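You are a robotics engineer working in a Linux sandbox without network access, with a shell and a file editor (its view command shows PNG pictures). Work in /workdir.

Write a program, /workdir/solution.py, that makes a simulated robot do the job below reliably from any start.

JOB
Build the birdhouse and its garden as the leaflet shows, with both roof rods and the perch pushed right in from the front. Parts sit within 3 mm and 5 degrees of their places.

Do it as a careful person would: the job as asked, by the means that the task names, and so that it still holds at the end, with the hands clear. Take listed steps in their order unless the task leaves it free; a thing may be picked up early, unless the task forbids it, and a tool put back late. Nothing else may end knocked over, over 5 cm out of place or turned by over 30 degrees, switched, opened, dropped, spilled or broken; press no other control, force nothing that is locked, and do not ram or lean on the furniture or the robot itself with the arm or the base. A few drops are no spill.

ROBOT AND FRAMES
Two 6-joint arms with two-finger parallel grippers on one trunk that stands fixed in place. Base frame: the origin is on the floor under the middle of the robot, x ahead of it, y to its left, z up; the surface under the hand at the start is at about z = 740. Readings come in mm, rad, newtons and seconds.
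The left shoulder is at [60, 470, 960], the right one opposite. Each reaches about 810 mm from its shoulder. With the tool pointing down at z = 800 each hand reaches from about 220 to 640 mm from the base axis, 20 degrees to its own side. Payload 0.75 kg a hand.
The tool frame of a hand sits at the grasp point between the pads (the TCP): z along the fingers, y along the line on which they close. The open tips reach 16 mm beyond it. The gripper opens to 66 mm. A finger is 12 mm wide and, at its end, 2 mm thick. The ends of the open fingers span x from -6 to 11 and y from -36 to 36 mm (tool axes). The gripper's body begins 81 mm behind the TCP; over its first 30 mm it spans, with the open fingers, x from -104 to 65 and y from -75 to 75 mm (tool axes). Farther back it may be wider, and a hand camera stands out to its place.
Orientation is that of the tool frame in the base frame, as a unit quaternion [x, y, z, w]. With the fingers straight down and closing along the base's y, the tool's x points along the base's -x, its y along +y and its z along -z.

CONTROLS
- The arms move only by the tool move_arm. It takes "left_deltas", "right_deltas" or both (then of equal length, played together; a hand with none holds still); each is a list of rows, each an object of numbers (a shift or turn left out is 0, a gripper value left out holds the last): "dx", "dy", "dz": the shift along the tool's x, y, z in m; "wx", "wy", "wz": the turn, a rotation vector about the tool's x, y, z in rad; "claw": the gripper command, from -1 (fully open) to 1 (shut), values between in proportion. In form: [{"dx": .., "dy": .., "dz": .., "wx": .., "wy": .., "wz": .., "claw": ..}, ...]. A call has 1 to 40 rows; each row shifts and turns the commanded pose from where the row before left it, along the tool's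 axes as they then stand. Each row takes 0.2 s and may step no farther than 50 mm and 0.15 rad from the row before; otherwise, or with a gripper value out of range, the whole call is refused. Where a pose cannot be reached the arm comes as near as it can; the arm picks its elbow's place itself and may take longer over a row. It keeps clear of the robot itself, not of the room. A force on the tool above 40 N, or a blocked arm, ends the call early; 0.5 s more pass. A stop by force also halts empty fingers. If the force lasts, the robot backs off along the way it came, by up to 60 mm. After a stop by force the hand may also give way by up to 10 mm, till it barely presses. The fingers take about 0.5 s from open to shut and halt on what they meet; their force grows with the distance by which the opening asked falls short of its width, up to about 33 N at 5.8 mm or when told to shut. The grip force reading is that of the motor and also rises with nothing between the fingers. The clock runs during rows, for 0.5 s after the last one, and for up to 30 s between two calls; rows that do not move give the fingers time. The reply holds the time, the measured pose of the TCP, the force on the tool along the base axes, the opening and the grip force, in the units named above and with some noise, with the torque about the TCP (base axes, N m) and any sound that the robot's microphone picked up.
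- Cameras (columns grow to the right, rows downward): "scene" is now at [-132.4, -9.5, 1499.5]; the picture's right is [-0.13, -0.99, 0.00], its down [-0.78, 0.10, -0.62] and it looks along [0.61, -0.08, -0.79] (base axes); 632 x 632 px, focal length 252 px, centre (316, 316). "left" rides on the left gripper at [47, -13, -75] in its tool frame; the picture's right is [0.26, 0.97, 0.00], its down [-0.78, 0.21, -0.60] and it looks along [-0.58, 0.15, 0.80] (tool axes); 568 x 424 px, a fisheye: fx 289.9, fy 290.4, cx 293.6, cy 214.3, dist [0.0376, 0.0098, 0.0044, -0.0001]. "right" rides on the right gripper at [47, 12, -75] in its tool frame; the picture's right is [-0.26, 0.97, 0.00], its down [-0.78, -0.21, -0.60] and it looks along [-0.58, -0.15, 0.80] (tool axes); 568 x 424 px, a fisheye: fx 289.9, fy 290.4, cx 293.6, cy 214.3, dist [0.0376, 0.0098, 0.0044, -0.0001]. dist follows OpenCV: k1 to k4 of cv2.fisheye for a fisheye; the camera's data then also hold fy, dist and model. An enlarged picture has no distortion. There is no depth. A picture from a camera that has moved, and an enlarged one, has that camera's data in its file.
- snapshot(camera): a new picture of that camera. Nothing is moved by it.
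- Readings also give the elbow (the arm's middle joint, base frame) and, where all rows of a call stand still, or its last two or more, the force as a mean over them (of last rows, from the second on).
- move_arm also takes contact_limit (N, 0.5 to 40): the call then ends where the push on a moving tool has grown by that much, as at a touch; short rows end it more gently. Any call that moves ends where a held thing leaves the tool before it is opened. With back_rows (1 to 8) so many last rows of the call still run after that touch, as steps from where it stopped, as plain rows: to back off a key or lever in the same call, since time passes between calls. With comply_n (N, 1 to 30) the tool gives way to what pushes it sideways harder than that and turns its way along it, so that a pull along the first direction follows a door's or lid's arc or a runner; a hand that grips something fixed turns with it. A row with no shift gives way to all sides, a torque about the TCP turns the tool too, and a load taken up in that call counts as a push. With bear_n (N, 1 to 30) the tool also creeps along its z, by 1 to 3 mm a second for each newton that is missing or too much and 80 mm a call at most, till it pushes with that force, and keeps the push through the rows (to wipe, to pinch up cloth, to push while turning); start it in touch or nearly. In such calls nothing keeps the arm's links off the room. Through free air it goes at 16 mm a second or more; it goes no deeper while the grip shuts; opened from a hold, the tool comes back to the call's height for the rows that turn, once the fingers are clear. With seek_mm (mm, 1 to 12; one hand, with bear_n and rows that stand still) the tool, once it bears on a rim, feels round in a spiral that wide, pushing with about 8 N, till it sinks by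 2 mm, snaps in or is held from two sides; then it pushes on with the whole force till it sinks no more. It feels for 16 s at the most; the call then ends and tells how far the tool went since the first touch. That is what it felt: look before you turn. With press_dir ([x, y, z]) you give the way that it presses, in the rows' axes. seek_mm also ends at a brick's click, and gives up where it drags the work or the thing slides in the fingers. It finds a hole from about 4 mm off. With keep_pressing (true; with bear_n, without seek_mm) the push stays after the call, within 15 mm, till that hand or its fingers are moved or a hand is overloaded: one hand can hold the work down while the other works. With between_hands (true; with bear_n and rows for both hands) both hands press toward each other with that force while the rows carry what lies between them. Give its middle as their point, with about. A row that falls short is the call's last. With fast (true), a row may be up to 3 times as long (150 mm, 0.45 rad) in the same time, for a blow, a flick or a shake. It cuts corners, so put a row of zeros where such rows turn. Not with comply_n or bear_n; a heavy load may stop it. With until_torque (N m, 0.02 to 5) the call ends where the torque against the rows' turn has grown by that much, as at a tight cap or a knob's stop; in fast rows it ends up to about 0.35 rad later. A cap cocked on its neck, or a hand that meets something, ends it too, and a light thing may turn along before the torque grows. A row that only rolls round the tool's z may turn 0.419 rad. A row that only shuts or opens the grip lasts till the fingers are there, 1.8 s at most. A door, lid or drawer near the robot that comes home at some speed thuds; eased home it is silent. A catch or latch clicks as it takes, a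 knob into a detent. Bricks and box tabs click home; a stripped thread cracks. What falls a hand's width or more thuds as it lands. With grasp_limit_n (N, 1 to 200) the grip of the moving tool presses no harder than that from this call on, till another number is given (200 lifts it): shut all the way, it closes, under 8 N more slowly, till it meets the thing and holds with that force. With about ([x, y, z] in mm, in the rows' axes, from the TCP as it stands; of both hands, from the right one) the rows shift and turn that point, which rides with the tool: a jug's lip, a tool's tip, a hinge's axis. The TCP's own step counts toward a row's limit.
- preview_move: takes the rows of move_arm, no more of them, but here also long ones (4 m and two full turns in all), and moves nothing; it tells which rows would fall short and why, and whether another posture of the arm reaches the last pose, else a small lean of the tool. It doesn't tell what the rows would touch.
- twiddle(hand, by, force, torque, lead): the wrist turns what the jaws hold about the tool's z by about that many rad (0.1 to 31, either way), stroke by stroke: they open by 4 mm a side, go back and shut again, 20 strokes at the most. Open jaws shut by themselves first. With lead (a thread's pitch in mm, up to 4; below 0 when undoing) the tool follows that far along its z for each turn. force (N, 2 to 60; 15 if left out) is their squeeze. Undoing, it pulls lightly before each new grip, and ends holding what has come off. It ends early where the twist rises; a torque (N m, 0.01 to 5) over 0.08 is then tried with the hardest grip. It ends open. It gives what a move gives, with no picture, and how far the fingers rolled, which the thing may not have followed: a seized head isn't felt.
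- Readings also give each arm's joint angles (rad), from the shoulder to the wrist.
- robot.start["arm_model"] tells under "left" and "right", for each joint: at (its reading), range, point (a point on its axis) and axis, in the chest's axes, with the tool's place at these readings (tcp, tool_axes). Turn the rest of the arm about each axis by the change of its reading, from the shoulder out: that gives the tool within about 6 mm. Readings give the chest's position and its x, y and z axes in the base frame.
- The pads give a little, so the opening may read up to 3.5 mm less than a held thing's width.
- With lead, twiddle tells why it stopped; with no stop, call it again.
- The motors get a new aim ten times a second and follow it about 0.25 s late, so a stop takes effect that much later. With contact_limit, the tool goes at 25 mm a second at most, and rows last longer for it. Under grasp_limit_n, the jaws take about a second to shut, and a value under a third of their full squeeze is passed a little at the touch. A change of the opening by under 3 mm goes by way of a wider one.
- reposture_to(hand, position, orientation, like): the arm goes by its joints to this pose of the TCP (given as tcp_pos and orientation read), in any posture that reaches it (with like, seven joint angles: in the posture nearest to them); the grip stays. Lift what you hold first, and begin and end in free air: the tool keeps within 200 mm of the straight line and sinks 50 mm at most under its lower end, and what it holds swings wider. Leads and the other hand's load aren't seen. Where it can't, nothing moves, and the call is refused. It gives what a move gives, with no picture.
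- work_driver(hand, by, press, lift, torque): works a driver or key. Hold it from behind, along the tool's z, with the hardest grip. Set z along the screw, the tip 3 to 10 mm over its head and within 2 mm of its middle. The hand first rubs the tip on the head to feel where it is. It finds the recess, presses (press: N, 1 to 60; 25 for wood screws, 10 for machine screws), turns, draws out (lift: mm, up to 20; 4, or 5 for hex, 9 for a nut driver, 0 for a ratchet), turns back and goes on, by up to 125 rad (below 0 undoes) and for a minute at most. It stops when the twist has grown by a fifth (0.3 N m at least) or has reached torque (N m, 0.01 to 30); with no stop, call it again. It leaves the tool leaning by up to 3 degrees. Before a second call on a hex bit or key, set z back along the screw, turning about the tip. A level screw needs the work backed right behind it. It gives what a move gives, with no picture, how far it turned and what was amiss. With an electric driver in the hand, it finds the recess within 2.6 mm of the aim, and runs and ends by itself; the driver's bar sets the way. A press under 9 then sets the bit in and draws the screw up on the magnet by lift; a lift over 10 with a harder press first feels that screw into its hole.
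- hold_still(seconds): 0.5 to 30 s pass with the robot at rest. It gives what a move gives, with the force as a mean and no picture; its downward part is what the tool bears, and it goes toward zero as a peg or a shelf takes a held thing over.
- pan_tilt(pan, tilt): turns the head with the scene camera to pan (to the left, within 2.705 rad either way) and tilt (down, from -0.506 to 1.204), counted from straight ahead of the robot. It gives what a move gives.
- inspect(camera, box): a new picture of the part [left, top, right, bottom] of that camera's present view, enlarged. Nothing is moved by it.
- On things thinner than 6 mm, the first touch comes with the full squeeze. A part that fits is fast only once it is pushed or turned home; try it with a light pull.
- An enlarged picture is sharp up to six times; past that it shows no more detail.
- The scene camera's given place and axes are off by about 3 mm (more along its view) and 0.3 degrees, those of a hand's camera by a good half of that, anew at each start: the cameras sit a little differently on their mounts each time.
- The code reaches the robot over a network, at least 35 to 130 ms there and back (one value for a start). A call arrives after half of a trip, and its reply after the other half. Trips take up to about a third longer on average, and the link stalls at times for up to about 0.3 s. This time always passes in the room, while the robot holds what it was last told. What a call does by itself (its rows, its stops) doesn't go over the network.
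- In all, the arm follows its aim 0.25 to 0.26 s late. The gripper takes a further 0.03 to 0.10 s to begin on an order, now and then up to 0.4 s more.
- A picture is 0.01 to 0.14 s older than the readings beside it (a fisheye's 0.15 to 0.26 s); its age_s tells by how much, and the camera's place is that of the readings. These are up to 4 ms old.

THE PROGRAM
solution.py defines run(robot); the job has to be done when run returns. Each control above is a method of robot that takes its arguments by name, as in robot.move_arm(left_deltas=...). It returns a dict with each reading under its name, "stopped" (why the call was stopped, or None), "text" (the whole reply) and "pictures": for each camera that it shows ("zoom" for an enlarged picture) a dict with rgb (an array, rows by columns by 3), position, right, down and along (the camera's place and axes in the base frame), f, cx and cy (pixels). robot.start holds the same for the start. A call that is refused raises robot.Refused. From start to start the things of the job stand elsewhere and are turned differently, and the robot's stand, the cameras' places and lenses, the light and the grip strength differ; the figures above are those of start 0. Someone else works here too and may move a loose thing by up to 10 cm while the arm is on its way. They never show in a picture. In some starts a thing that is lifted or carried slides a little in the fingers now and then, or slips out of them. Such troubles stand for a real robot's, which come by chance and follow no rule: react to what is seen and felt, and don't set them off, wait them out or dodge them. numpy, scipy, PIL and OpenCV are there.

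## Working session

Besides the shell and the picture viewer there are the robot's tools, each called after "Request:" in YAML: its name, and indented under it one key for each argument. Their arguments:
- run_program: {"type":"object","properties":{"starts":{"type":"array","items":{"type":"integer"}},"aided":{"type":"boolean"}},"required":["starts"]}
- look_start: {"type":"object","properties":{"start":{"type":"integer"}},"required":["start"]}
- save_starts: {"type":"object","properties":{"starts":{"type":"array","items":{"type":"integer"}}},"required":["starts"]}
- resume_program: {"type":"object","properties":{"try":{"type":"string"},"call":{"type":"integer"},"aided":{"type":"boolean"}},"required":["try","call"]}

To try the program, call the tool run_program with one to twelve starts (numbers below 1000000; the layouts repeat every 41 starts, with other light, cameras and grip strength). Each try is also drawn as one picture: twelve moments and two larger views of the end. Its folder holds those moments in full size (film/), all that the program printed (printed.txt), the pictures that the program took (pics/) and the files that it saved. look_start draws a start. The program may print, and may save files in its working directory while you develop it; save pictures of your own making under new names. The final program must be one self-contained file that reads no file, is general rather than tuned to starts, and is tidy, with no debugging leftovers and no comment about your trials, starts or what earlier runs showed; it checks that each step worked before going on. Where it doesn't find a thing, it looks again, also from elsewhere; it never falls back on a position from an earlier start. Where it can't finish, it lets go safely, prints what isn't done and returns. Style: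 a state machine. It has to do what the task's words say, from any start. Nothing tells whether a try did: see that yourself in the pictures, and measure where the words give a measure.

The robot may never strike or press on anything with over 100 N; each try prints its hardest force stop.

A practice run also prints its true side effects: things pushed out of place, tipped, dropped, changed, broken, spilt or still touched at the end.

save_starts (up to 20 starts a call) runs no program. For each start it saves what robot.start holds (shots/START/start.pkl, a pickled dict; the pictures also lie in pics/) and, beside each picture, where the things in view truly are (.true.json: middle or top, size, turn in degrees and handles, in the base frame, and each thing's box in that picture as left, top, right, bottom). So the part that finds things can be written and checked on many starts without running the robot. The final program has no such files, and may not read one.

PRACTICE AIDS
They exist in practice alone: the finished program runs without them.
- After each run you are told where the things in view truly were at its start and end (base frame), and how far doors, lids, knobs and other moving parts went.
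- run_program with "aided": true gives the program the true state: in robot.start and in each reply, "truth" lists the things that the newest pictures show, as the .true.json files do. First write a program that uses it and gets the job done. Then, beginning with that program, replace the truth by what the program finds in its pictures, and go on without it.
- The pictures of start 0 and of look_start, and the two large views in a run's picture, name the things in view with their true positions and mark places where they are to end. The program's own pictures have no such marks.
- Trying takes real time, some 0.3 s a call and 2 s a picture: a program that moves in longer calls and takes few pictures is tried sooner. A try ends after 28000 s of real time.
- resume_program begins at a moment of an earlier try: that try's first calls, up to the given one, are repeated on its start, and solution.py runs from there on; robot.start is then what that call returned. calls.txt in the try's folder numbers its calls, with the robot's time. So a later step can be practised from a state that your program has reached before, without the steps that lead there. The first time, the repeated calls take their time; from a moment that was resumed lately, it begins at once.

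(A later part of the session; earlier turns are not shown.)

```bash
cd /workdir && ls -la . src exp tools runs && wc -l src/*.py && cat build.py && cat src/a_geometry.py
```

```text
.:
total 52
drwxr-xr-x 10 agent agent 4096 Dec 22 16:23 .
drwxr-xr-x 22 root  root  4096 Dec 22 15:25 ..
-rw-r--r--  1 agent agent 1041 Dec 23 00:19 build.py
drwxr-xr-x  2 agent agent 4096 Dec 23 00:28 exp
drwxr-xr-x  2 agent agent 4096 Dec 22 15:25 pics
drwxr-xr-x 24 agent agent 4096 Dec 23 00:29 runs
drwxr-xr-x 22 agent agent 4096 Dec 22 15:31 shots
-rw-r--r--  1 agent agent 1813 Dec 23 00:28 solution.py
drwxr-xr-x  2 agent agent 4096 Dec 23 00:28 src
drwxr-xr-x  3 agent agent 4096 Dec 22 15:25 start0
drwxr-xr-x  3 agent agent 4096 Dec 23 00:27 tools
drwxr-xr-x  2 agent agent 4096 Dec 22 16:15 v

exp:
total 88
drwxr-xr-x  2 agent agent  4096 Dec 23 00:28 .
drwxr-xr-x 10 agent agent  4096 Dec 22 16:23 ..
-rw-r--r--  1 agent agent  1861 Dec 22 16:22 aim.py
-rw-r--r--  1 agent agent 18556 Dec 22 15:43 cal1.pkl
-rw-r--r--  1 agent agent  2596 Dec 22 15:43 cal1.py
-rw-r--r--  1 agent agent   932 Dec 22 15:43 cal2.py
-rw-r--r--  1 agent agent   606 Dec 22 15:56 dith.py
-rw-r--r--  1 agent agent  1527 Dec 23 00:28 e1.py
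-rw-r--r--  1 agent agent  3873 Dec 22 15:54 outline.py
-rw-r--r--  1 agent agent  1074 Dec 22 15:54 outline2.py
-rw-r--r--  1 agent agent  1142 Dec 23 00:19 sag.py
-rw-r--r--  1 agent agent  1401 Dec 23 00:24 sagfit.py
-rw-r--r--  1 agent agent  1332 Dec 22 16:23 t1.py
-rw-r--r--  1 agent agent  1340 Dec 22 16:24 t2.py
-rw-r--r--  1 agent agent  1652 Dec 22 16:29 t3.py
-rw-r--r--  1 agent agent  1629 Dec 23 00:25 t4.py
-rw-r--r--  1 agent agent   705 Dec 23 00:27 t5.py
-rw-r--r--  1 agent agent   971 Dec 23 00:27 t6.py

runs:
total 96
drwxr-xr-x 24 agent agent 4096 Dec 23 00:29 .
drwxr-xr-x 10 agent agent 4096 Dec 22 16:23 ..
drwxr-xr-x  4 agent agent 4096 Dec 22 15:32 002_start0
drwxr-xr-x  4 agent agent 4096 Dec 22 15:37 003_start0
drwxr-xr-x  4 agent agent 4096 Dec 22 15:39 004_start0
drwxr-xr-x  4 agent agent 4096 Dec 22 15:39 004_start6
drwxr-xr-x  4 agent agent 4096 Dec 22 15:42 005_start13
drwxr-xr-x  4 agent agent 4096 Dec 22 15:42 005_start6
drwxr-xr-x  4 agent agent 4096 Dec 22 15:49 006_start6
drwxr-xr-x  4 agent agent 4096 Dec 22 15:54 007_start6
drwxr-xr-x  4 agent agent 4096 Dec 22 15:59 008_start14
drwxr-xr-x  4 agent agent 4096 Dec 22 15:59 008_start5
drwxr-xr-x  4 agent agent 4096 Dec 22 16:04 009_start5
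drwxr-xr-x  4 agent agent 4096 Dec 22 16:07 010_start6
drwxr-xr-x  4 agent agent 4096 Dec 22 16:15 011_start6
drwxr-xr-x  4 agent agent 4096 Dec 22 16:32 012_start1
drwxr-xr-x  4 agent agent 4096 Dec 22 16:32 012_start2
drwxr-xr-x  4 agent agent 4096 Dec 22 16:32 012_start3
drwxr-xr-x  4 agent agent 4096 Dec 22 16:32 012_start4
drwxr-xr-x  4 agent agent 4096 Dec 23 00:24 013_start1
drwxr-xr-x  4 agent agent 4096 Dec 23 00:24 013_start2
drwxr-xr-x  4 agent agent 4096 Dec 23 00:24 013_start3
drwxr-xr-x  5 agent agent 4096 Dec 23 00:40 014_start13
drwxr-xr-x  5 agent agent 4096 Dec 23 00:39 014_start6

src:
total 100
drwxr-xr-x  2 agent agent  4096 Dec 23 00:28 .
drwxr-xr-x 10 agent agent  4096 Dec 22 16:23 ..
-rw-r--r--  1 agent agent  4365 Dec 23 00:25 a_geometry.py
-rw-r--r--  1 agent agent 15133 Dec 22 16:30 b_shapes.py
-rw-r--r--  1 agent agent  2725 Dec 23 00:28 c_world.py
-rw-r--r--  1 agent agent 18899 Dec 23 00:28 d_vision.py
-rw-r--r--  1 agent agent 15503 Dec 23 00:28 e_arm.py
-rw-r--r--  1 agent agent 14534 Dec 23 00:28 f_plan.py
-rw-r--r--  1 agent agent  7711 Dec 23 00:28 g_eyes.py
-rw-r--r--  1 agent agent  3079 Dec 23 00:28 h_hands.py

tools:
total 124
drwxr-xr-x  3 agent agent  4096 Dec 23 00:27 .
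drwxr-xr-x 10 agent agent  4096 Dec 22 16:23 ..
drwxr-xr-x  2 agent agent  4096 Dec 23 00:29 __pycache__
-rw-r--r--  1 agent agent  1505 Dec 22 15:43 cam.py
-rw-r--r--  1 agent agent  4365 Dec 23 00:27 dbg.py
-rw-r--r--  1 agent agent  3453 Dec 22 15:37 kin.py
-rw-r--r--  1 agent agent   797 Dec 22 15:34 mont.py
-rw-r--r--  1 agent agent  1512 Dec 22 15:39 plot.py
-rw-r--r--  1 agent agent 81961 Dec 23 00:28 sol.py
-rw-r--r--  1 agent agent  1275 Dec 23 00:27 truth.py
  134 src/a_geometry.py
  310 src/b_shapes.py
   55 src/c_world.py
  320 src/d_vision.py
  278 src/e_arm.py
  273 src/f_plan.py
  143 src/g_eyes.py
   62 src/h_hands.py
 1575 total
import glob,sys,re
def text(final=False):
    out=[]
    for f in sorted(glob.glob('/workdir/src/*.py')):
        out.append(open(f).read().strip('\n'))
    s='\n\n\n'.join(out)+'\n'
    if final: s='\n'.join(l for l in s.split('\n') if not l.rstrip().endswith('#DBG'))
    return s
HEAD="""import sys,signal,os,threading,faulthandler
def _stop(*a): raise SystemExit('watchdog')
try: signal.signal(signal.SIGALRM,_stop); signal.alarm(%d)
except ValueError: pass
faulthandler.dump_traceback_later(%d+20,exit=True,file=open('hang.txt','w'))
"""
if __name__=='__main__':
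    mode=sys.argv[1] if len(sys.argv)>1 else 'lib'
    limit=int(sys.argv[2]) if len(sys.argv)>2 else 300
    open('/workdir/tools/sol.py','w').write(text())
    head=HEAD%(limit,limit)+"sys.path.insert(0,'/workdir/tools')\n"
    if mode=='final': open('/workdir/solution.py','w').write(text(True))
    elif mode=='dev': open('/workdir/solution.py','w').write(head+"from sol import *\n")
    elif mode!='lib': open('/workdir/solution.py','w').write(head+open(mode).read())
"""Builds the birdhouse kit and its garden with two soft arms.

Every thing on the table has a model whose edges are fitted to the scene and
hand pictures. The same fits calibrate the arms while they work. A state
machine takes each part through finding, picking, inserting and checking.
Lengths are in mm, angles in rad, and poses are 4 x 4 matrices.
"""
import itertools

import cv2
import numpy as np
from scipy import ndimage
from scipy.spatial.transform import Rotation
from dbg import note, log  #DBG

DEG = np.pi / 180
X, Y, Z = np.eye(3)
TABLE_Z = 740.0


# ---------------------------------------------------------------- geometry

def pose(position=(0, 0, 0), rotation=np.eye(3)):
    position, rotation = np.asarray(position, float), np.asarray(rotation, float)
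    result = np.zeros(np.broadcast_shapes(position.shape[:-1], rotation.shape[:-2]) + (4, 4))
    result[..., :3, :3] = rotation
    result[..., :3, 3] = position
    result[..., 3, 3] = 1
    return result


def shift(x=0.0, y=0.0, z=0.0):
    return pose(np.stack(np.broadcast_arrays(x, y, z), -1))


def spin(vector):
    """Rotation matrices of rotation vectors."""
    vector = np.array(vector, float)
    return Rotation.from_rotvec(vector.reshape(-1, 3)).as_matrix().reshape(vector.shape + (3,))


def turn(axis, angle):
    """Turns about one unit axis."""
    cross, angle = np.cross(np.eye(3), axis), np.asarray(angle, float)[..., None, None]
    return pose(rotation=np.eye(3) + np.sin(angle) * cross + (1 - np.cos(angle)) * (cross @ cross))


def inverse(frame):
    back = np.swapaxes(frame[..., :3, :3], -1, -2)
    return pose(-(back @ frame[..., :3, 3:])[..., 0], back)


def nudge(step):
    """The pose of a six-vector: a shift, then a rotation vector."""
    step = np.asarray(step, float)
    return pose(step[..., :3], spin(step[..., 3:]))


def step_of(frame):
    """The six-vector of a pose."""
    vector = Rotation.from_matrix(frame[..., :3, :3].reshape(-1, 3, 3)).as_rotvec()
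    return np.concatenate([frame[..., :3, 3], vector.reshape(frame.shape[:-2] + (3,))], -1)


def carry(frame, points):
    """Points (n x 3) moved by one pose or by a stack of poses."""
    return np.asarray(points, float) @ np.swapaxes(frame[..., :3, :3], -1, -2) + frame[..., None, :3, 3]


def place_of(frame, point):
    return frame[..., :3, :3] @ np.asarray(point, float) + frame[..., :3, 3]


def norm(vector):
    return np.linalg.norm(vector, axis=-1)


def unit(vector):
    vector = np.asarray(vector, float)
    return vector / (norm(vector)[..., None] + 1e-12)


def axes(z, x):
    """The rotation with this z axis and with its x axis nearest to x."""
    z = unit(z)
    y = unit(np.cross(z, x))
    return np.stack(np.broadcast_arrays(np.cross(y, z), y, z), -1)


def about(point, frame):
    """The motion `frame` carried out about a point."""
    return pose(point) @ frame @ pose(-np.asarray(point, float))


def adjoint(frame):
    """Turns a small step in the frame's axes into one in its parent's axes."""
    rotation = frame[:3, :3]
    result = np.zeros((6, 6))
    result[:3, :3] = result[3:, 3:] = rotation
    result[:3, 3:] = np.cross(frame[:3, 3], rotation.T).T
    return result


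def doubt(millimetres, degrees, pivot=(0, 0, 0)):
    """The covariance of a pose that may shift, and turn about a pivot, by so much."""
    root = adjoint(pose(pivot)) * np.r_[np.ones(3) * millimetres, np.ones(3) * degrees * DEG]
    return root @ root.T


def flat_doubt(millimetres, degrees):
    return doubt((millimetres, millimetres, 0), (0, 0, degrees))


def root_of(covariance):
    """A thin matrix whose product with its transpose is the pose covariance."""
    scale = np.array([1, 1, 1, 100, 100, 100.0])
    values, vectors = np.linalg.eigh(covariance * np.outer(scale, scale))
    keep = values > 1e-6
    return vectors[:, keep] * np.sqrt(values[keep]) / scale[:, None]


def between(start, end, millimetres, radians):
    """Poses on the straight way from start (left out) to end, in steps no longer than given."""
    step = step_of(inverse(start) @ end)
    count = int(max(norm(step[:3]) / millimetres, norm(step[3:]) / radians)) + 1
    return start @ nudge(np.outer(np.arange(1, count + 1) / count, step))


def heading(frame):
    return np.arctan2(frame[..., 1, 0], frame[..., 0, 0])


def wrap(angle):
    return (angle + np.pi) % (2 * np.pi) - np.pi
```

```bash
cd /workdir && cat src/b_shapes.py src/c_world.py
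```

```text
# ---------------------------------------------------------------- shapes

(NOTHING, ROBOT, CLOTH, LAWN, BURNT, BIRCH, OAK, TEAL, RED, WHITE,
 YELLOW, BLUE, PINK, LEAF, PRINT) = range(15)
UPRIGHT = pose(rotation=np.c_[X, Z, -Y])


def rectangle(x, y, width, height):
    return np.array([(-1, -1), (1, -1), (1, 1), (-1, 1)]) * (width / 2, height / 2) + (x, y)


def circle(x, y, radius, corners=16):
    angles = np.arange(corners) * 2 * np.pi / corners
    return np.c_[np.cos(angles), np.sin(angles)] * radius / np.cos(np.pi / corners) ** 0.6 + (x, y)


def diamond(x, y, width, height):
    return np.array([(1, 0), (0, 1), (-1, 0), (0, -1)]) * (width / 2, height / 2) + (x, y)


def mirrored(half):
    """A whole outline from its right half, given from the bottom up."""
    half = np.array(half, float)
    return np.vstack([half, half[::-1] * (-1, 1)])


class Solid:
    """An anticlockwise outline with holes, drawn out along its frame's z, maybe to another outline."""

    FINE = 5

    def __init__(self, outline, low, high, face, rim=None, holes=(), frame=np.eye(4), top=None):
        outline = np.array(outline, float)
        top = outline if top is None else np.array(top, float)
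        holes = [np.array(hole, float)[::-1] for hole in holes]
        self.loops = [[outline] + holes, [top] + holes]
        self.levels = (low, high)
        self.face, self.rim, self.frame = face, face if rim is None else rim, frame

    def rings(self):
        """Each loop's lower and upper corners in the shape's frame."""
        for pair in zip(*self.loops):
            yield [carry(self.frame, np.c_[loop, np.full(len(loop), z)]) for loop, z in zip(pair, self.levels)]

    def distance(self, points):
        """Signed distance, with the wider of the two outlines for both."""
        local = carry(inverse(self.frame), points)
        loops = max(self.loops, key=lambda loops: np.ptp(loops[0], axis=0).prod())
        low, high = loops[0].min(0) - 2, loops[0].max(0) + 2
        fine = self.FINE if np.max(high - low) < 150 else 2
        inside = np.zeros(((high - low) * fine + 2).astype(int)[::-1], np.uint8)
        cv2.fillPoly(inside, [np.round((loop - low) * fine).astype(np.int32) for loop in loops], 1)
        field = (cv2.distanceTransform(1 - inside, cv2.DIST_L2, 5) - cv2.distanceTransform(inside, cv2.DIST_L2, 5))
        near = np.clip(local[:, :2], low, high)
        cell = np.round((near - low) * fine).astype(int)
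        across = field[cell[:, 1], cell[:, 0]] / fine + norm(local[:, :2] - near)
        along = np.maximum(self.levels[0] - local[:, 2], local[:, 2] - self.levels[1])
        return np.where((across > 0) & (along > 0), np.hypot(across, along), np.maximum(across, along))


def block(x, y, z, colour, **more):
    """A box from three (low, high) ranges."""
    return Solid(rectangle(np.mean(x), np.mean(y), np.ptp(x), np.ptp(y)), *z, colour, **more)


def turned(profile, frame=np.eye(4)):
    """Solids of revolution from rows of (low z, its radius, high z, its radius, colour)."""
    return [Solid(circle(0, 0, r0), z0, z1, colour, frame=frame, top=circle(0, 0, r1))
            for z0, r0, z1, r1, colour in profile]


def board(outline, colour, holes=()):
    """An upright 6 mm board with burnt edges."""
    return Solid(outline, -3, 3, colour, BURNT, holes, UPRIGHT)


def tab(x, width):
    return [Solid(rectangle(x, 0, width, 6), -7, 0, BIRCH),
            Solid(rectangle(x, 0, width - 2, 4), -8.5, -7, BIRCH, top=rectangle(x, 0, width, 6))]


def within(loops, points):
    """Which points of the plane lie inside the outline and outside its holes."""
    a = np.vstack(loops)
    b = np.vstack([np.roll(loop, -1, 0) for loop in loops])
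    x, y = points[:, :1], points[:, 1:2]
    slope = (b[:, 0] - a[:, 0]) / (b[:, 1] - a[:, 1] + 1e-12)
    return (((a[:, 1] > y) != (b[:, 1] > y)) & (x < a[:, 0] + (y - a[:, 1]) * slope)).sum(1) % 2 == 1


class Shape:
    """A rigid set of solids with what seeing and planning need of it."""

    def __init__(self, solids, spacing=2.5):
        self.solids = solids
        quads, colours, edges = [], [], []
        for solid in solids:
            up = solid.frame[:3, 2]
            for low, high in solid.rings():
                low_next, high_next = np.roll(low, -1, 0), np.roll(high, -1, 0)
                out = unit(np.cross(high_next - low, high - low_next))
                quads += list(np.stack([low, low_next, high_next, high], 1))
                colours += [solid.rim] * len(low)
                for i in range(len(low)):
                    edges += [(low[i], low_next[i], out[i], -up, solid.rim != solid.face),
                              (high[i], high_next[i], out[i], up, solid.rim != solid.face),
                              (low[i], high[i], out[i], out[i - 1], False)]
        self.quads, self.quad_colours = np.array(quads), np.array(colours)
        self.quad_normals = unit(np.cross(self.quads[:, 2] - self.quads[:, 0], self.quads[:, 3] - self.quads[:, 1]))
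        self.low, self.high = self.quads.min((0, 1)), self.quads.max((0, 1))
        self.middle, self.radius = (self.low + self.high) / 2, norm(self.high - self.low) / 2
        self.corners = np.array(list(itertools.product(*zip(self.low, self.high))))
        start, end, first, second, contrast = (np.array(column) for column in zip(*edges))
        counts = np.maximum(np.round(norm(end - start) / spacing), 1).astype(int)
        which = np.repeat(np.arange(len(counts)), counts)
        share = np.concatenate([(np.arange(count) + 0.5) / count for count in counts])
        self.edge_points = start[which] + share[:, None] * (end - start)[which]
        self.edge_steps = ((end - start) / counts[:, None])[which]
        self.edge_normals = np.stack([first, second], 1)[which]
        self.edge_contrast = contrast[which]
        self.field = self.patches = None

    def outline_points(self, spacing):
        """Points on the edges, about so far apart."""
        cells = np.floor(self.edge_points / spacing + 0.001)
        order = np.argsort(-norm((self.edge_points - self.middle) / (self.high - self.low)))
        return self.edge_points[order[np.unique(cells[order], axis=0, return_index=True)[1]]]

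    def skin(self):
        """Evenly spread points of the surface: places, normals, colours and the area of each."""
        if self.patches is None:
            extent = self.high - self.low
            pitch = np.sqrt((extent * np.roll(extent, 1)).sum() / 260)
            found = []
            for axis, sign in itertools.product(range(3), (-1, 1)):
                area = np.prod(extent) / extent[axis]
                count = int(area / pitch ** 2) + 1
                share = np.insert(np.c_[(np.arange(count) + 0.5) / count, (np.arange(count) * 0.618034 + 0.3) % 1],
                                  axis, 0.5, axis=1)
                eye = self.middle + sign * 20000 * np.eye(3)[axis]
                rays = unit(self.low + share * extent - eye)
                depth, colour = self.cast(eye, rays)
                hit = np.isfinite(depth)
                found.append((eye + rays[hit] * depth[hit, None], -rays[hit], colour[hit],
                              np.full(hit.sum(), area / count)))
            self.patches = [np.concatenate(column) for column in zip(*found)]
        return self.patches

    def cast(self, eye, rays):
        """Distance and colour of the first surface along each ray from one eye."""
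        depth, colour = np.full(len(rays), np.inf), np.full(len(rays), NOTHING)
        first, second = (self.low - eye) / (rays + 1e-12), (self.high - eye) / (rays + 1e-12)
        near = np.nonzero(np.maximum(np.minimum(first, second).max(1), 0) <= np.maximum(first, second).min(1))[0]
        if not len(near):
            return depth, colour
        rays = rays[near]
        facing = ((self.quads[:, 0] - eye) * self.quad_normals).sum(1) < 0
        quads, normals = self.quads[facing] - eye, self.quad_normals[facing]
        sides = np.cross(quads, np.roll(quads, -1, 1))
        quad, ray = np.nonzero((sides.reshape(-1, 3) @ rays.T <= 0).reshape(len(quads), 4, len(rays)).all(1))
        hits = [(ray, (quads[quad, 0] * normals[quad]).sum(1) / ((rays[ray] * normals[quad]).sum(1) - 1e-12),
                 self.quad_colours[facing][quad])]
        for solid in self.solids:
            start = (eye - solid.frame[:3, 3]) @ solid.frame[:3, :3]
            if not solid.levels[0] <= start[2] <= solid.levels[1]:
                side = int(start[2] > solid.levels[1])
                ways = rays @ solid.frame[:3, :3]
                reach = (solid.levels[side] - start[2]) / (ways[:, 2] + 1e-12)
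                spots = start[:2] + ways[:, :2] * reach[:, None]
                outline = solid.loops[side][0]
                ray = np.nonzero((reach > 0) & (spots > outline.min(0)).all(1) & (spots < outline.max(0)).all(1))[0]
                if len(ray):
                    ray = ray[within(solid.loops[side], spots[ray])]
                    hits.append((ray, reach[ray], np.full(len(ray), solid.face)))
        ray, reach, paint = (np.concatenate(column) for column in zip(*hits))
        order = np.argsort(-reach)
        order = order[reach[order] > 0]
        depth[near[ray[order]]], colour[near[ray[order]]] = reach[order], paint[order]
        return depth, colour

    def distance(self, points):
        """Signed distance of points; only roughly where it is over 12 mm."""
        if self.field is None:
            pitch = max(1.0, self.radius / 60)
            grid = np.meshgrid(*[np.arange(a - 14, b + 14 + pitch, pitch) for a, b in zip(self.low, self.high)],
                               indexing="ij")
            nodes = np.stack(grid, -1).reshape(-1, 3)
            values = np.min([solid.distance(nodes) for solid in self.solids], 0)
            self.field = (pitch, values.reshape(grid[0].shape).astype(np.float32))
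        pitch, values = self.field
        result = norm(np.maximum(np.abs(points - self.middle) - (self.high - self.low) / 2, 0))
        near = result < 12
        result[near] = ndimage.map_coordinates(values, ((points[near] - self.low + 14) / pitch).T, order=1)
        return result


class Body:
    """A rigid thing: its pose within its parent and the covariance of that pose."""

    def __init__(self, name, shape=None, parent=None, local=None):
        self.name, self.shape, self.parent, self.local = name, shape, parent, local
        self.covariance = np.zeros((6, 6))
        self.seen = self.match = 0.0

    @property
    def pose(self):
        return self.local if self.parent is None else self.parent.pose @ self.local

    @property
    def known(self):
        return all(link.local is not None for link in self.chain())

    @property
    def middle(self):
        return place_of(self.pose, self.shape.middle)

    def chain(self):
        return [self] + ([] if self.parent is None else self.parent.chain())

    def put(self, frame):
        self.local = frame if self.parent is None else inverse(self.parent.pose) @ frame

    def attach(self, parent):
        frame, self.parent = self.pose, parent
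        self.put(frame)


# ---------------------------------------------------------------- the kit

PITCH = 40 * DEG
APEX = 92 + 55 * np.tan(PITCH)
FRONT_Y, BACK_Y, HOUSE_Y = -17.0, 77.0, 30.0
FLOOR_THICKNESS = 18.0
EYE_HEIGHT = 9.7


def slope(side):
    """The frame at the foot of a gable's lug: z out of the roof, y to the back."""
    return shift(z=APEX) @ turn(Y, side * PITCH) @ shift(x=side * 47)


def gable_shape(entrance):
    holes = [circle(0, 80, 16, 28), circle(0, 44, 4.15)] if entrance else []
    solids = [board(mirrored([(55, 0), (55, 92), (4.2, 134.6), (3.3, 120)]), BIRCH, holes)]
    for side in (-1, 1):
        solids += tab(28 * side, 22)
        solids.append(Solid(rectangle(0, 8, 20, 16), -3, 3, BIRCH, holes=[circle(0, EYE_HEIGHT, 3.55)],
                            frame=slope(side) @ UPRIGHT))
        solids.append(Solid(circle(0, EYE_HEIGHT, 4, 6), -2.98, 2.98, BURNT, holes=[circle(0, EYE_HEIGHT, 3.5)],
                            frame=slope(side) @ UPRIGHT))
        solids.append(Solid(rectangle(0, 0, 20, 6), 16, 20, BIRCH, frame=slope(side), top=rectangle(0, 0, 14, 3)))
    if entrance:
        solids.append(Solid(mirrored([(14, 32), (24, 60), (24, 94), (12, 106)]), 3, 9, YELLOW, BURNT, holes, UPRIGHT))
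    return Shape(solids)


def fence_shape():
    half = [(30, 0), (30, 30), (24, 38), (18, 30), (18, 26), (14, 26), (14, 30), (8, 38), (2, 30), (2, 26)]
    return Shape([board(mirrored(half), WHITE, [rectangle(x, 14, 4, 12) for x in (-16, 0, 16)])] + tab(0, 30), 2)


def floor_shape():
    holes = []
    for side in (-1, 1):
        holes += [rectangle(28 * side, FRONT_Y, 22.3, 6.3), rectangle(28 * side, BACK_Y, 22.3, 6.3),
                  rectangle(52 * side, HOUSE_Y, 6.3, 44.3), rectangle(48 * side, -93, 30.3, 6.3),
                  circle(60 * side, -58, 4.15)]
    return Shape([Solid(rectangle(0, 0, 170, 210), -9, 0, LAWN, BURNT, holes),
                  Solid(rectangle(0, 0, 170, 210), -FLOOR_THICKNESS, -9, BURNT)], 3.5)


def rest_shape():
    solids = [block((-65, 65), (-60, 60), (0, 10), OAK)]
    for x, y, gap in [(x, y, 3.5) for x in (-45, 0) for y in (-42, 50)] + [(45, -16, 7), (45, 8, 7)]:
        fork = mirrored([(15, 10), (15, 28), (gap, 28), (gap, 25.4 - gap)])
        solids.append(Solid(fork, -4, 4, OAK, frame=shift(x, y) @ UPRIGHT))
    return Shape(solids, 4)


def holder_shape(depth, width, height):
    return Shape([block((-depth / 2, depth / 2), (-width / 2, width / 2), (0, height), OAK)], 5)


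def tulip_shape(colour):
    return Shape(turned([(-8, 3, -6.7, 4, BIRCH), (-6.7, 4, 0, 4, BIRCH), (0, 7.8, 6.3, 4, LEAF), (6.3, 4, 24, 4, LEAF),
                         (24, 6, 31, 11, colour), (31, 11, 43, 11, colour), (43, 11, 46, 8, colour)]), 1.5)


LYING = turn(X, -np.pi / 2)
SHAPES = {
    "floor": floor_shape(),
    "plain gable": gable_shape(False),
    "entrance gable": gable_shape(True),
    "wall": Shape([board(rectangle(0, 45.5, 87, 91), TEAL, [diamond(0, 60, 22, 28)])] + tab(0, 44)),
    "ridge": Shape([board(mirrored([(42.8, 0), (43.7, 12.3), (50.3, 12.3), (51.2, 0), (65, 0), (65, 42), (55, 52)]),
                          WHITE, [diamond(x, 42, 10.5, 12) for x in (-26, 0, 26)])]),
    "roof": Shape([board(rectangle(0, 0, 130, 84), RED, [rectangle(x, 0, 6.6, 20.8) for x in (-47, 47)])]),
    "rod": Shape(turned([(-20, 5.6, -18.5, 7, YELLOW), (-18.5, 7, 0, 7, YELLOW),
                         (0, 3, 126.5, 3, OAK), (126.5, 3, 128, 2, OAK)], LYING), 2),
    "perch": Shape(turned([(-40, 5.1, -38.5, 6.5, BLUE), (-38.5, 6.5, 0, 6.5, BLUE),
                           (0, 4, 14.5, 4, OAK), (14.5, 4, 16, 3, OAK)], LYING), 1.5),
    "fence": fence_shape(),
    "pink tulip": tulip_shape(PINK),
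    "yellow tulip": tulip_shape(YELLOW),
    "wall holder": holder_shape(150, 210, 15),
    "roof holder": holder_shape(160, 160, 19),
    "garden holder": holder_shape(60, 200, 15),
    "rod rest": rest_shape(),
    "leaflet": Shape([block((0, 4), (-210, 210), (0, 297), PRINT, frame=turn(Y, 28 * DEG))], 10),
}


# Each holder's load: name, shape and place in the holder.
STOCK = {
    "wall holder": [("plain gable", "plain gable", shift(0, 81, 15)), ("entrance gable", "entrance gable", shift(0, 27, 15)),
                    ("second wall", "wall", shift(0, -27, 15)), ("first wall", "wall", shift(0, -81, 15))],
    "roof holder": [("ridge", "ridge", shift(0, 54, 5)), ("first roof panel", "roof", shift(0, 0, 47)),
                    ("second roof panel", "roof", shift(0, -54, 47))],
    "rod rest": [("first rod", "rod", shift(-45, -50, 25)), ("second rod", "rod", shift(0, -50, 25)),
                 ("perch", "perch", None)],
    "garden holder": [("first fence", "fence", shift(0, -75, 15)), ("second fence", "fence", shift(0, -25, 15)),
                      ("pink tulip", "pink tulip", None), ("yellow tulip", "yellow tulip", None)],
}
WORK_LOW, WORK_HIGH = np.array([170, -540]), np.array([820, 600])


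class World:
    """All bodies, as far as their places are known."""

    def __init__(self):
        self.things = {name: Body(name, SHAPES[name]) for name in ["floor", *STOCK, "leaflet"]}
        for holder, load in STOCK.items():
            for name, shape, place in load:
                self.things[name] = Body(name, SHAPES[shape], None if place is None else self[holder], place)
        self.links = []
        self.near_edge, self.far_edge = WORK_LOW[0], WORK_HIGH[0]

    def __getitem__(self, name):
        return self.things[name]

    def known(self):
        return [thing for thing in self.things.values() if thing.known]

    def group(self, body):
        """The things that move with a body."""
        return [thing for thing in self.things.values() if body in thing.chain()]

    def cast(self, eye, rays, without=()):
        """Distance and colour of what each ray meets first."""
        with np.errstate(divide="ignore"):
            depth = np.where(rays[:, 2] < -0.01, (TABLE_Z - eye[2]) / rays[:, 2], 1e5)
        spots = eye[:2] + rays[:, :2] * depth[:, None]
        colour = np.where(((spots > WORK_LOW) & (spots < WORK_HIGH)).all(1), CLOTH, NOTHING)
        for body in self.known() + self.links:
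            if body in without:
                continue
            frame = body.pose
            way = place_of(frame, body.shape.middle) - eye
            clear = way @ way - body.shape.radius ** 2
            near = np.nonzero(rays @ way > (np.sqrt(clear) if clear > 0 else -np.inf))[0]
            if len(near):
                reach, paint = body.shape.cast((eye - frame[:3, 3]) @ frame[:3, :3], rays[near] @ frame[:3, :3])
                first = reach < depth[near]
                depth[near[first]], colour[near[first]] = reach[first], paint[first]
        return depth, colour
```

```bash
cd /workdir && cat src/d_vision.py
```

```text
# ---------------------------------------------------------------- seeing

# Each paint in good light, and how much darker and brighter it may look.
PAINTS = {ROBOT: ((58, 59, 59), 0.1, 1.7), CLOTH: ((180, 174, 208), 0.4, 1.5), LAWN: ((144, 203, 126), 0.3, 1.45),
          BURNT: ((95, 69, 53), 0.1, 1.35), BIRCH: ((215, 195, 142), 0.35, 1.45), OAK: ((190, 155, 108), 0.45, 1.45),
          TEAL: ((66, 190, 195), 0.25, 1.45), RED: ((185, 65, 66), 0.35, 1.55), WHITE: ((235, 237, 227), 0.4, 1.3),
          YELLOW: ((250, 218, 56), 0.35, 1.35), BLUE: ((61, 115, 207), 0.3, 1.5), PINK: ((245, 160, 192), 0.4, 1.35),
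          LEAF: ((58, 150, 84), 0.25, 1.4), PRINT: ((240, 245, 237), 0.55, 1.3)}


def colour_table():
    """How well each colour, at 64 levels a channel, passes for each paint: 0 to 1."""
    def chroma(rgb):
        level = np.log(rgb + 20.0)
        return level - level.mean(-1, keepdims=True), level.mean(-1)

    tint, light = chroma(np.indices((64, 64, 64), np.float32).reshape(3, -1).T * 4 + 2)
    table = np.zeros((len(tint), len(PAINTS) + 1), np.float32)
    for paint, (rgb, darkest, brightest) in PAINTS.items():
        for gain in np.geomspace(darkest, brightest, 12):
            own_tint, own_light = chroma(np.minimum(np.array(rgb) * gain, 255))
            error, depth = tint - own_tint, norm(own_tint)
            along = error @ unit(own_tint)
            misfit = (((error ** 2).sum(1) - along ** 2) / (0.045 + 0.13 * depth) ** 2
                      + (along / (0.045 + 0.27 * depth)) ** 2 + ((light - own_light) / 0.15) ** 2)
            table[:, paint] = np.maximum(table[:, paint], (1 + misfit / 5) ** -3)
    return np.minimum(1.4 * table / (table.max(1, keepdims=True) + 0.03), 1)


COLOUR_TABLE = colour_table()


def picture_pose(picture):
    rotation = Rotation.from_matrix(np.c_[picture["right"], picture["down"], picture["along"]])
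    return pose(picture["position"], rotation.as_matrix())


class Camera(Body):
    """A camera with its lens and its colour cast."""

    def __init__(self, name, picture, parent, local):
        super().__init__(name, None, parent, local)
        self.lens = picture
        self.size = np.array(picture["rgb"].shape[1::-1])
        self.balance = np.ones(3, np.float32)
        self.find_balance(picture)

    def find_balance(self, picture):
        """Sets the gains that give the tablecloth its own colour."""
        table = np.array([(x, y, TABLE_Z) for x in range(280, 640, 8) for y in range(-420, 480, 8)])
        spots = self.pixels(carry(inverse(picture_pose(picture)), table)).astype(int)
        spots = spots[((spots >= 0) & (spots < self.size)).all(1)]
        rgb = cv2.blur(picture["rgb"], (3, 3))[spots[:, 1], spots[:, 0]] + 1.0
        ratio = rgb / PAINTS[CLOTH][0]
        ratio /= ratio.mean(1, keepdims=True)
        cloth = (np.abs(ratio - 1).max(1) < 0.16) & (rgb.min(1) > 100) & (rgb.max(1) < 252)
        if cloth.sum() > 100:
            self.balance = (1 / np.median(ratio[cloth], 0)).astype(np.float32)

    def pixels(self, points):
        """Where points of the camera's frame lie in its plain picture."""
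        lens = self.lens
        if "dist" in lens:
            off = norm(points[..., :2]) + 1e-9
            angle = np.minimum(np.arctan2(off, points[..., 2]), 1.5)
            flat = points[..., :2] * (angle * np.polyval([*lens["dist"][::-1], 1], angle ** 2) / off)[..., None]
        else:
            flat = points[..., :2] / np.maximum(points[..., 2:], 1)
        return flat * (lens["f"], lens.get("fy", lens["f"])) + (lens["cx"], lens["cy"])

    def box(self, points, margin):
        """The square of the plain picture around these points, with a margin in mm."""
        local = carry(inverse(self.pose), points)
        spots, rim = self.pixels(local), (margin * self.lens["f"] / norm(local))[:, None]
        low, high = np.clip((spots - rim).min(0), 0, self.size), np.clip((spots + rim).max(0), 0, self.size)
        half = np.clip(np.max(high - low), self.size[0] / 7, self.size[1]) / 2
        middle = np.clip((low + high) / 2, half, self.size - half)
        return [float(value) for value in (*(middle - half), *(middle + half))]


class View:
    """An enlarged picture, which has no distortion, and the camera that took it."""

    def __init__(self, picture, camera):
        self.camera, self.focal = camera, picture["f"]
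        self.centre = np.array([picture["cx"], picture["cy"]]) - 0.5
        self.size = np.array(picture["rgb"].shape[1::-1])
        self.rgb = cv2.GaussianBlur(picture["rgb"].astype(np.float32), (0, 0), 0.8)
        self.raw = picture["rgb"]  #DBG
        balanced = np.where(self.rgb > 251, 255, np.minimum(self.rgb * camera.balance, 255))
        self.codes = (balanced / 4).astype(np.int32) @ np.array([4096, 64, 1], np.int32)

    def pixels(self, local):
        return local[..., :2] / np.maximum(local[..., 2:], 1) * self.focal + self.centre

    def inside(self, pixels, margin=0):
        return ((pixels >= margin) & (pixels <= self.size - 1 - margin)).all(-1)

    def rays(self, pixels):
        return unit(np.c_[(pixels - self.centre) / self.focal, np.ones(len(pixels))] @ self.camera.pose[:3, :3].T)

    def likeness(self, pixels, paints):
        """How well the picture passes for these paints at these pixels."""
        cells = np.clip(np.rint(pixels), 0, self.size - 1).astype(int)
        return COLOUR_TABLE[self.codes[cells[..., 1], cells[..., 0]], paints]

    def colours(self, pixels):
        return cv2.remap(self.rgb, pixels.astype(np.float32), None, cv2.INTER_LINEAR, borderMode=cv2.BORDER_REPLICATE)


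class Edges:
    """The points on things' edges that a view should show, with the paints on their two sides."""

    def __init__(self, world, view, things):
        self.view = view
        to_camera = inverse(view.camera.pose)
        found = []
        for index, thing in enumerate(things):
            shape, frame = thing.shape, to_camera @ thing.pose
            points = carry(frame, shape.edge_points)
            facing = (shape.edge_normals * (points @ frame[:3, :3])[:, None]).sum(2) < 0
            sharp = shape.edge_contrast | (shape.edge_normals.prod(1).sum(1) < 0.8)
            keep = ((facing[:, 0] != facing[:, 1]) | (facing[:, 0] & sharp)) & (points[:, 2] > 25)
            keep &= view.inside(view.pixels(points), 5)
            points, steps = points[keep], shape.edge_steps[keep] @ frame[:3, :3].T
            along = view.pixels(points + steps / 2) - view.pixels(points - steps / 2)
            keep = np.diff(np.floor(np.cumsum(np.minimum(norm(along) / 5, 1))), prepend=0) > 0
            found.append((points[keep], unit(along[keep])[:, ::-1] * (1, -1), np.full(keep.sum(), index)))
        points, normals, owners = (np.concatenate(column) for column in zip(*found))
        pixels, distance = view.pixels(points), norm(points)
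        probes = pixels[:, None] + normals[:, None] * np.array([-3, -0.05, 0.05, 3])[:, None]
        depth, paint = (values.reshape(-1, 4) for values in
                        world.cast(view.camera.pose[:3, 3], view.rays(probes.reshape(-1, 2))))
        keep = (np.abs(depth[:, 1:3].min(1) - distance) < 1) & (paint[:, 0] == paint[:, 1]) & (paint[:, 2] == paint[:, 3])
        keep &= (paint[:, 1] != paint[:, 2]) | (np.abs(depth[:, 1] - depth[:, 2]) > 4)
        self.points, self.pixels, self.normals = points[keep], pixels[keep], normals[keep]
        self.owners, self.paints = owners[keep], paint[keep, 1:3]
        self.tolerance = np.hypot(0.55, 0.13 * view.focal / self.points[:, 2])

    def slopes(self, body, things):
        """Pixels that each point moves across its edge for a small step of the body."""
        sign = np.array([body in thing.chain() for thing in things], int) - (body in self.view.camera.chain())
        depth = self.points[:, 2:]
        push = np.c_[self.normals, -(self.normals * self.points[:, :2] / depth).sum(1)] * self.view.focal / depth
        step = adjoint(inverse(self.view.camera.pose) @ body.pose)
        return sign[self.owners, None] * np.c_[push, np.cross(self.points, push)] @ step

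    def candidates(self, reach, most=5):
        """Offsets and merits of the likeliest edges in the picture across each point."""
        if not len(reach):
            return np.zeros((0, most)), np.zeros((0, most))
        view, limit = self.view, int(reach.max()) + 3
        offsets = np.arange(-limit, limit + 1)
        line = self.pixels[:, None] + self.normals[:, None] * offsets[:, None]
        aside = (self.normals[:, ::-1] * (1, -1))[:, None]
        before, on, after = view.colours(line - aside), view.colours(line), view.colours(line + aside)
        mean = (before + on + after) / 3
        rise = norm(mean[:, 2:] - mean[:, :-2])
        low, top, high = rise[:, :-2], rise[:, 1:-1], rise[:, 2:]
        row, column = np.nonzero((top > low) & (top >= high) & (top > 4) & (np.abs(offsets[2:-2]) <= reach[:, None]))
        low, top, high = low[row, column], top[row, column], high[row, column]
        offset = offsets[column + 2] + (low - high) / (low - 2 * top + high) / 2
        contrast = (top / (mean[row, column + 2].mean(1) + 50)) ** 2
        askew = norm(after[row, column + 2] - before[row, column + 2]) / top
        merit = contrast / (contrast + 0.006) * np.exp(-(askew / 0.5) ** 2)
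        for side, sign in enumerate((-1, 1)):
            spot = self.pixels[row] + self.normals[row] * (offset + 2.4 * sign)[:, None]
            own, other = self.paints[row, side], self.paints[row, 1 - side]
            unlike = (1 - view.likeness(spot, other)) * np.where(own == NOTHING, 1, 0.35)
            merit *= 0.15 + 0.85 * np.maximum(view.likeness(spot, own), unlike)
        merits, places = np.zeros((2, len(reach), len(offsets)))
        merits[row, column], places[row, column] = merit, offset
        best = np.argsort(-merits, 1)[:, :most]
        return np.take_along_axis(places, best, 1), np.take_along_axis(merits, best, 1)


RANDOM = np.random.default_rng(0)
POINT_WEIGHT, CLUTTER = 0.15, 0.06


def climb(slopes, places, merits, widths, states):
    """Robust least squares from several states at once, for each set of tolerances in turn."""
    for width in widths:
        gaps = places - (states @ slopes.T)[..., None]
        pull = merits * np.exp(-0.5 * (gaps / width[:, None]) ** 2)
        support = pull.sum(2)
        scores = POINT_WEIGHT * np.log1p(support / CLUTTER).sum(1) - (states ** 2).sum(1) / 2
        scale = POINT_WEIGHT / (support + CLUTTER) / width ** 2
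        information = (slopes.T * (scale * support)[:, None]) @ slopes + np.eye(slopes.shape[1])
        force = (scale * (pull * gaps).sum(2)) @ slopes - states
        states = states + np.linalg.solve(information, force[..., None])[..., 0]
    best = np.argmax(scores)
    return states[best], information[best], support[best]


def fit(world, views, things, doubts):
    """Moves the bodies in `doubts`, each within its covariance, till the things' edges match the views.

    The bodies are settled in the order given. Each gets its new covariance; each thing gets the
    number of its edge points that should show (seen) and the share of them that do (match).
    """
    note("fit", world, views, things, doubts)  #DBG
    roots = {body: root_of(covariance) for body, covariance in doubts.items()}
    origins = {body: body.local for body in doubts}
    ends = np.cumsum([root.shape[1] for root in roots.values()])
    blocks = [slice(end - root.shape[1], end) for end, root in zip(ends, roots.values())]
    state, spread = np.zeros(ends[-1]), np.eye(ends[-1])
    for attempt in range(5):
        edges = [Edges(world, view, things) for view in views]
        slopes = [np.hstack([edge.slopes(body, things) @ root for body, root in roots.items()]) for edge in edges]
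        places, merits = (np.vstack(column) for column in zip(*[
            edge.candidates(np.minimum(3 * norm(slope @ spread) + 7, 70)) for edge, slope in zip(edges, slopes)]))
        slopes, tolerance = np.vstack(slopes), np.concatenate([edge.tolerance for edge in edges])
        places += (slopes @ state)[:, None]
        before = state.copy()
        for block in [block for block in blocks if attempt == 0 and slopes[:, block].any()]:
            own, later = norm(slopes[:, block]), norm(slopes[:, block.stop:])
            states = np.tile(state[:block.stop], (14 if own.max(initial=0) > 2.5 else 1, 1))
            states[1:, block] = RANDOM.normal(size=states[1:, block].shape)
            widths = [np.sqrt(tolerance ** 2 + later ** 2 + (share * own) ** 2) for share in 0.7 ** np.arange(1, 12)]
            state[:block.stop] = climb(slopes[:, :block.stop], places, merits, widths, states)[0]
        widths = [tolerance * factor for factor in (3, 2.3, 1.7, 1.3, 1, 1, 1)]
        state, information, support = climb(slopes, places, merits, widths, state[None])
        spread = np.linalg.cholesky(np.linalg.inv(information))
        for (body, root), block in zip(roots.items(), blocks):
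            body.local = origins[body] @ nudge(root @ state[block])
            body.covariance = root @ spread[block] @ (root @ spread[block]).T
        if np.abs(slopes @ (state - before) / tolerance).max(initial=0) < 3:
            break
    owners = np.concatenate([edge.owners for edge in edges])
    worth = np.concatenate([np.where(edge.paints[:, 0] == edge.paints[:, 1], 0.3, 1) for edge in edges])
    for index, thing in enumerate(things):
        own = owners == index
        thing.seen = worth[own].sum()
        thing.match = (worth * np.minimum(support / 0.3, 1))[own].sum() / max(thing.seen, 1)
    note("fitted", world, views, things, doubts, edges, support, state, blocks)  #DBG


class Search:
    """Scores poses of a body by the colours that one view shows where the things' surfaces would lie."""

    CELL = 3

    def __init__(self, world, view, body, things):
        self.world, self.view, self.body, self.things = world, view, body, things
        self.eye = view.camera.pose[:3, 3]
        self.cells = np.stack(np.meshgrid(*[np.arange(0, n + self.CELL, self.CELL) for n in view.size]), -1)
        depth, paint = world.cast(self.eye, view.rays(self.cells.reshape(-1, 2)), things)
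        self.depth, self.paint = depth.reshape(self.cells.shape[:2]), paint.reshape(self.cells.shape[:2])
        self.explained = np.full(self.depth.shape, 0.4)
        for paint in np.unique(self.paint):
            area = ndimage.binary_dilation(self.paint == paint)
            likeness = 0.8 if paint == PRINT else view.likeness(self.cells, paint)
            self.explained = np.maximum(self.explained, area * likeness)

    def surface(self, count):
        """So many points of the things' surfaces, as in Shape.skin, in the body's frame."""
        found = []
        for thing in self.things:
            frame = inverse(self.body.pose) @ thing.pose
            points, normals, paints, areas = thing.shape.skin()
            found.append((carry(frame, points), normals @ frame[:3, :3].T, paints, areas))
        columns = [np.concatenate(column) for column in zip(*found)]
        keep = RANDOM.permutation(len(columns[0]))[:count]
        return [column[keep] for column in columns]

    def scores(self, poses, surface):
        """For each pose the matching area that it adds to the picture, and the area that it shows."""
        view = self.view
        points, normals, paints, areas = surface
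        if self.body in view.camera.chain():
            poses = self.body.pose @ inverse(poses) @ self.body.pose
        frames = inverse(view.camera.pose) @ poses
        local = carry(frames, points)
        pixels, distance = view.pixels(local), norm(local)
        column, row = np.moveaxis(np.rint(np.clip(pixels, 0, view.size - 1) / self.CELL).astype(int), -1, 0)
        facing = np.maximum(-(normals @ np.swapaxes(frames[:, :3, :3], 1, 2) * local).sum(2), 0) / distance
        shown = areas * facing * view.inside(pixels) * (distance < self.depth[row, column] + 8) * (local[..., 2] > 20)
        return (shown * (view.likeness(pixels, paints) - self.explained[row, column])).sum(1), shown.sum(1)

    def unhidden(self, frame, surface):
        """The part of the surface that the things do not hide from each other at this pose."""
        if self.body not in self.view.camera.chain():
            self.body.put(frame)
        way = carry(self.body.pose, surface[0]) - self.eye
        others = [body for body in self.world.known() + self.world.links if body not in self.things]
        keep = self.world.cast(self.eye, unit(way), others)[0] > norm(way) - 3
        return [column[keep] for column in surface]

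    def best(self, poses, covariance, leads=4):
        """Improves the best of the poses by random steps; gives them with their scores, best first."""
        surface, root = self.surface(400), root_of(covariance)
        scores = np.concatenate([self.scores(part, surface)[0] for part in np.array_split(poses, len(poses) // 500 + 1)])
        surface, results = self.surface(1500), []
        for _ in range(leads):
            frame = poses[np.argmax(scores)]
            steps = step_of(inverse(frame) @ poses)
            scores[(norm(steps[:, :3]) < 25) & (norm(steps[:, 3:]) < 0.5)] = -np.inf
            for share in 0.72 ** np.arange(8):
                trials = frame @ nudge(np.vstack([np.zeros(6), RANDOM.normal(size=(70, root.shape[1])) @ root.T * share]))
                gains, shown = self.scores(trials, self.unhidden(frame, surface))
                frame = trials[np.argmax(gains)]
            results.append((gains.max(), gains.max() / (0.6 * shown[np.argmax(gains)] + 1), frame))
        return sorted(results, key=lambda result: -result[0])

    def guesses(self, stances, count=2500):
        """Poses, turned at random from the stances, that put a painted point on a pixel of its colour."""
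        points, _, paints, _ = self.surface(1500)
        bright = [paint for paint in np.unique(paints) if paint not in (BURNT, OAK, LEAF)] or [OAK]
        spots = self.eye + self.view.rays(self.cells.reshape(-1, 2)) * self.depth.reshape(-1, 1)
        near = ((spots[:, :2] > WORK_LOW) & (spots[:, :2] < WORK_HIGH + (150, 0))).all(1)
        found = []
        for paint in bright:
            gain = np.maximum(self.view.likeness(self.cells, paint) - self.explained, 0).ravel() ** 3 * near + 1e-9
            number = count // len(bright)
            rays = self.view.rays(self.cells.reshape(-1, 2)[RANDOM.choice(len(gain), number, p=gain / gain.sum())])
            poses = turn(Z, RANDOM.uniform(-np.pi, np.pi, number)) @ RANDOM.choice(stances, number)
            marks = (poses[:, :3, :3] @ RANDOM.choice(points[paints == paint], number)[..., None])[..., 0] + poses[:, :3, 3]
            found.append(pose(self.eye + rays * ((marks[:, 2] - self.eye[2]) / rays[:, 2])[:, None] - marks) @ poses)
        return np.concatenate(found)
```

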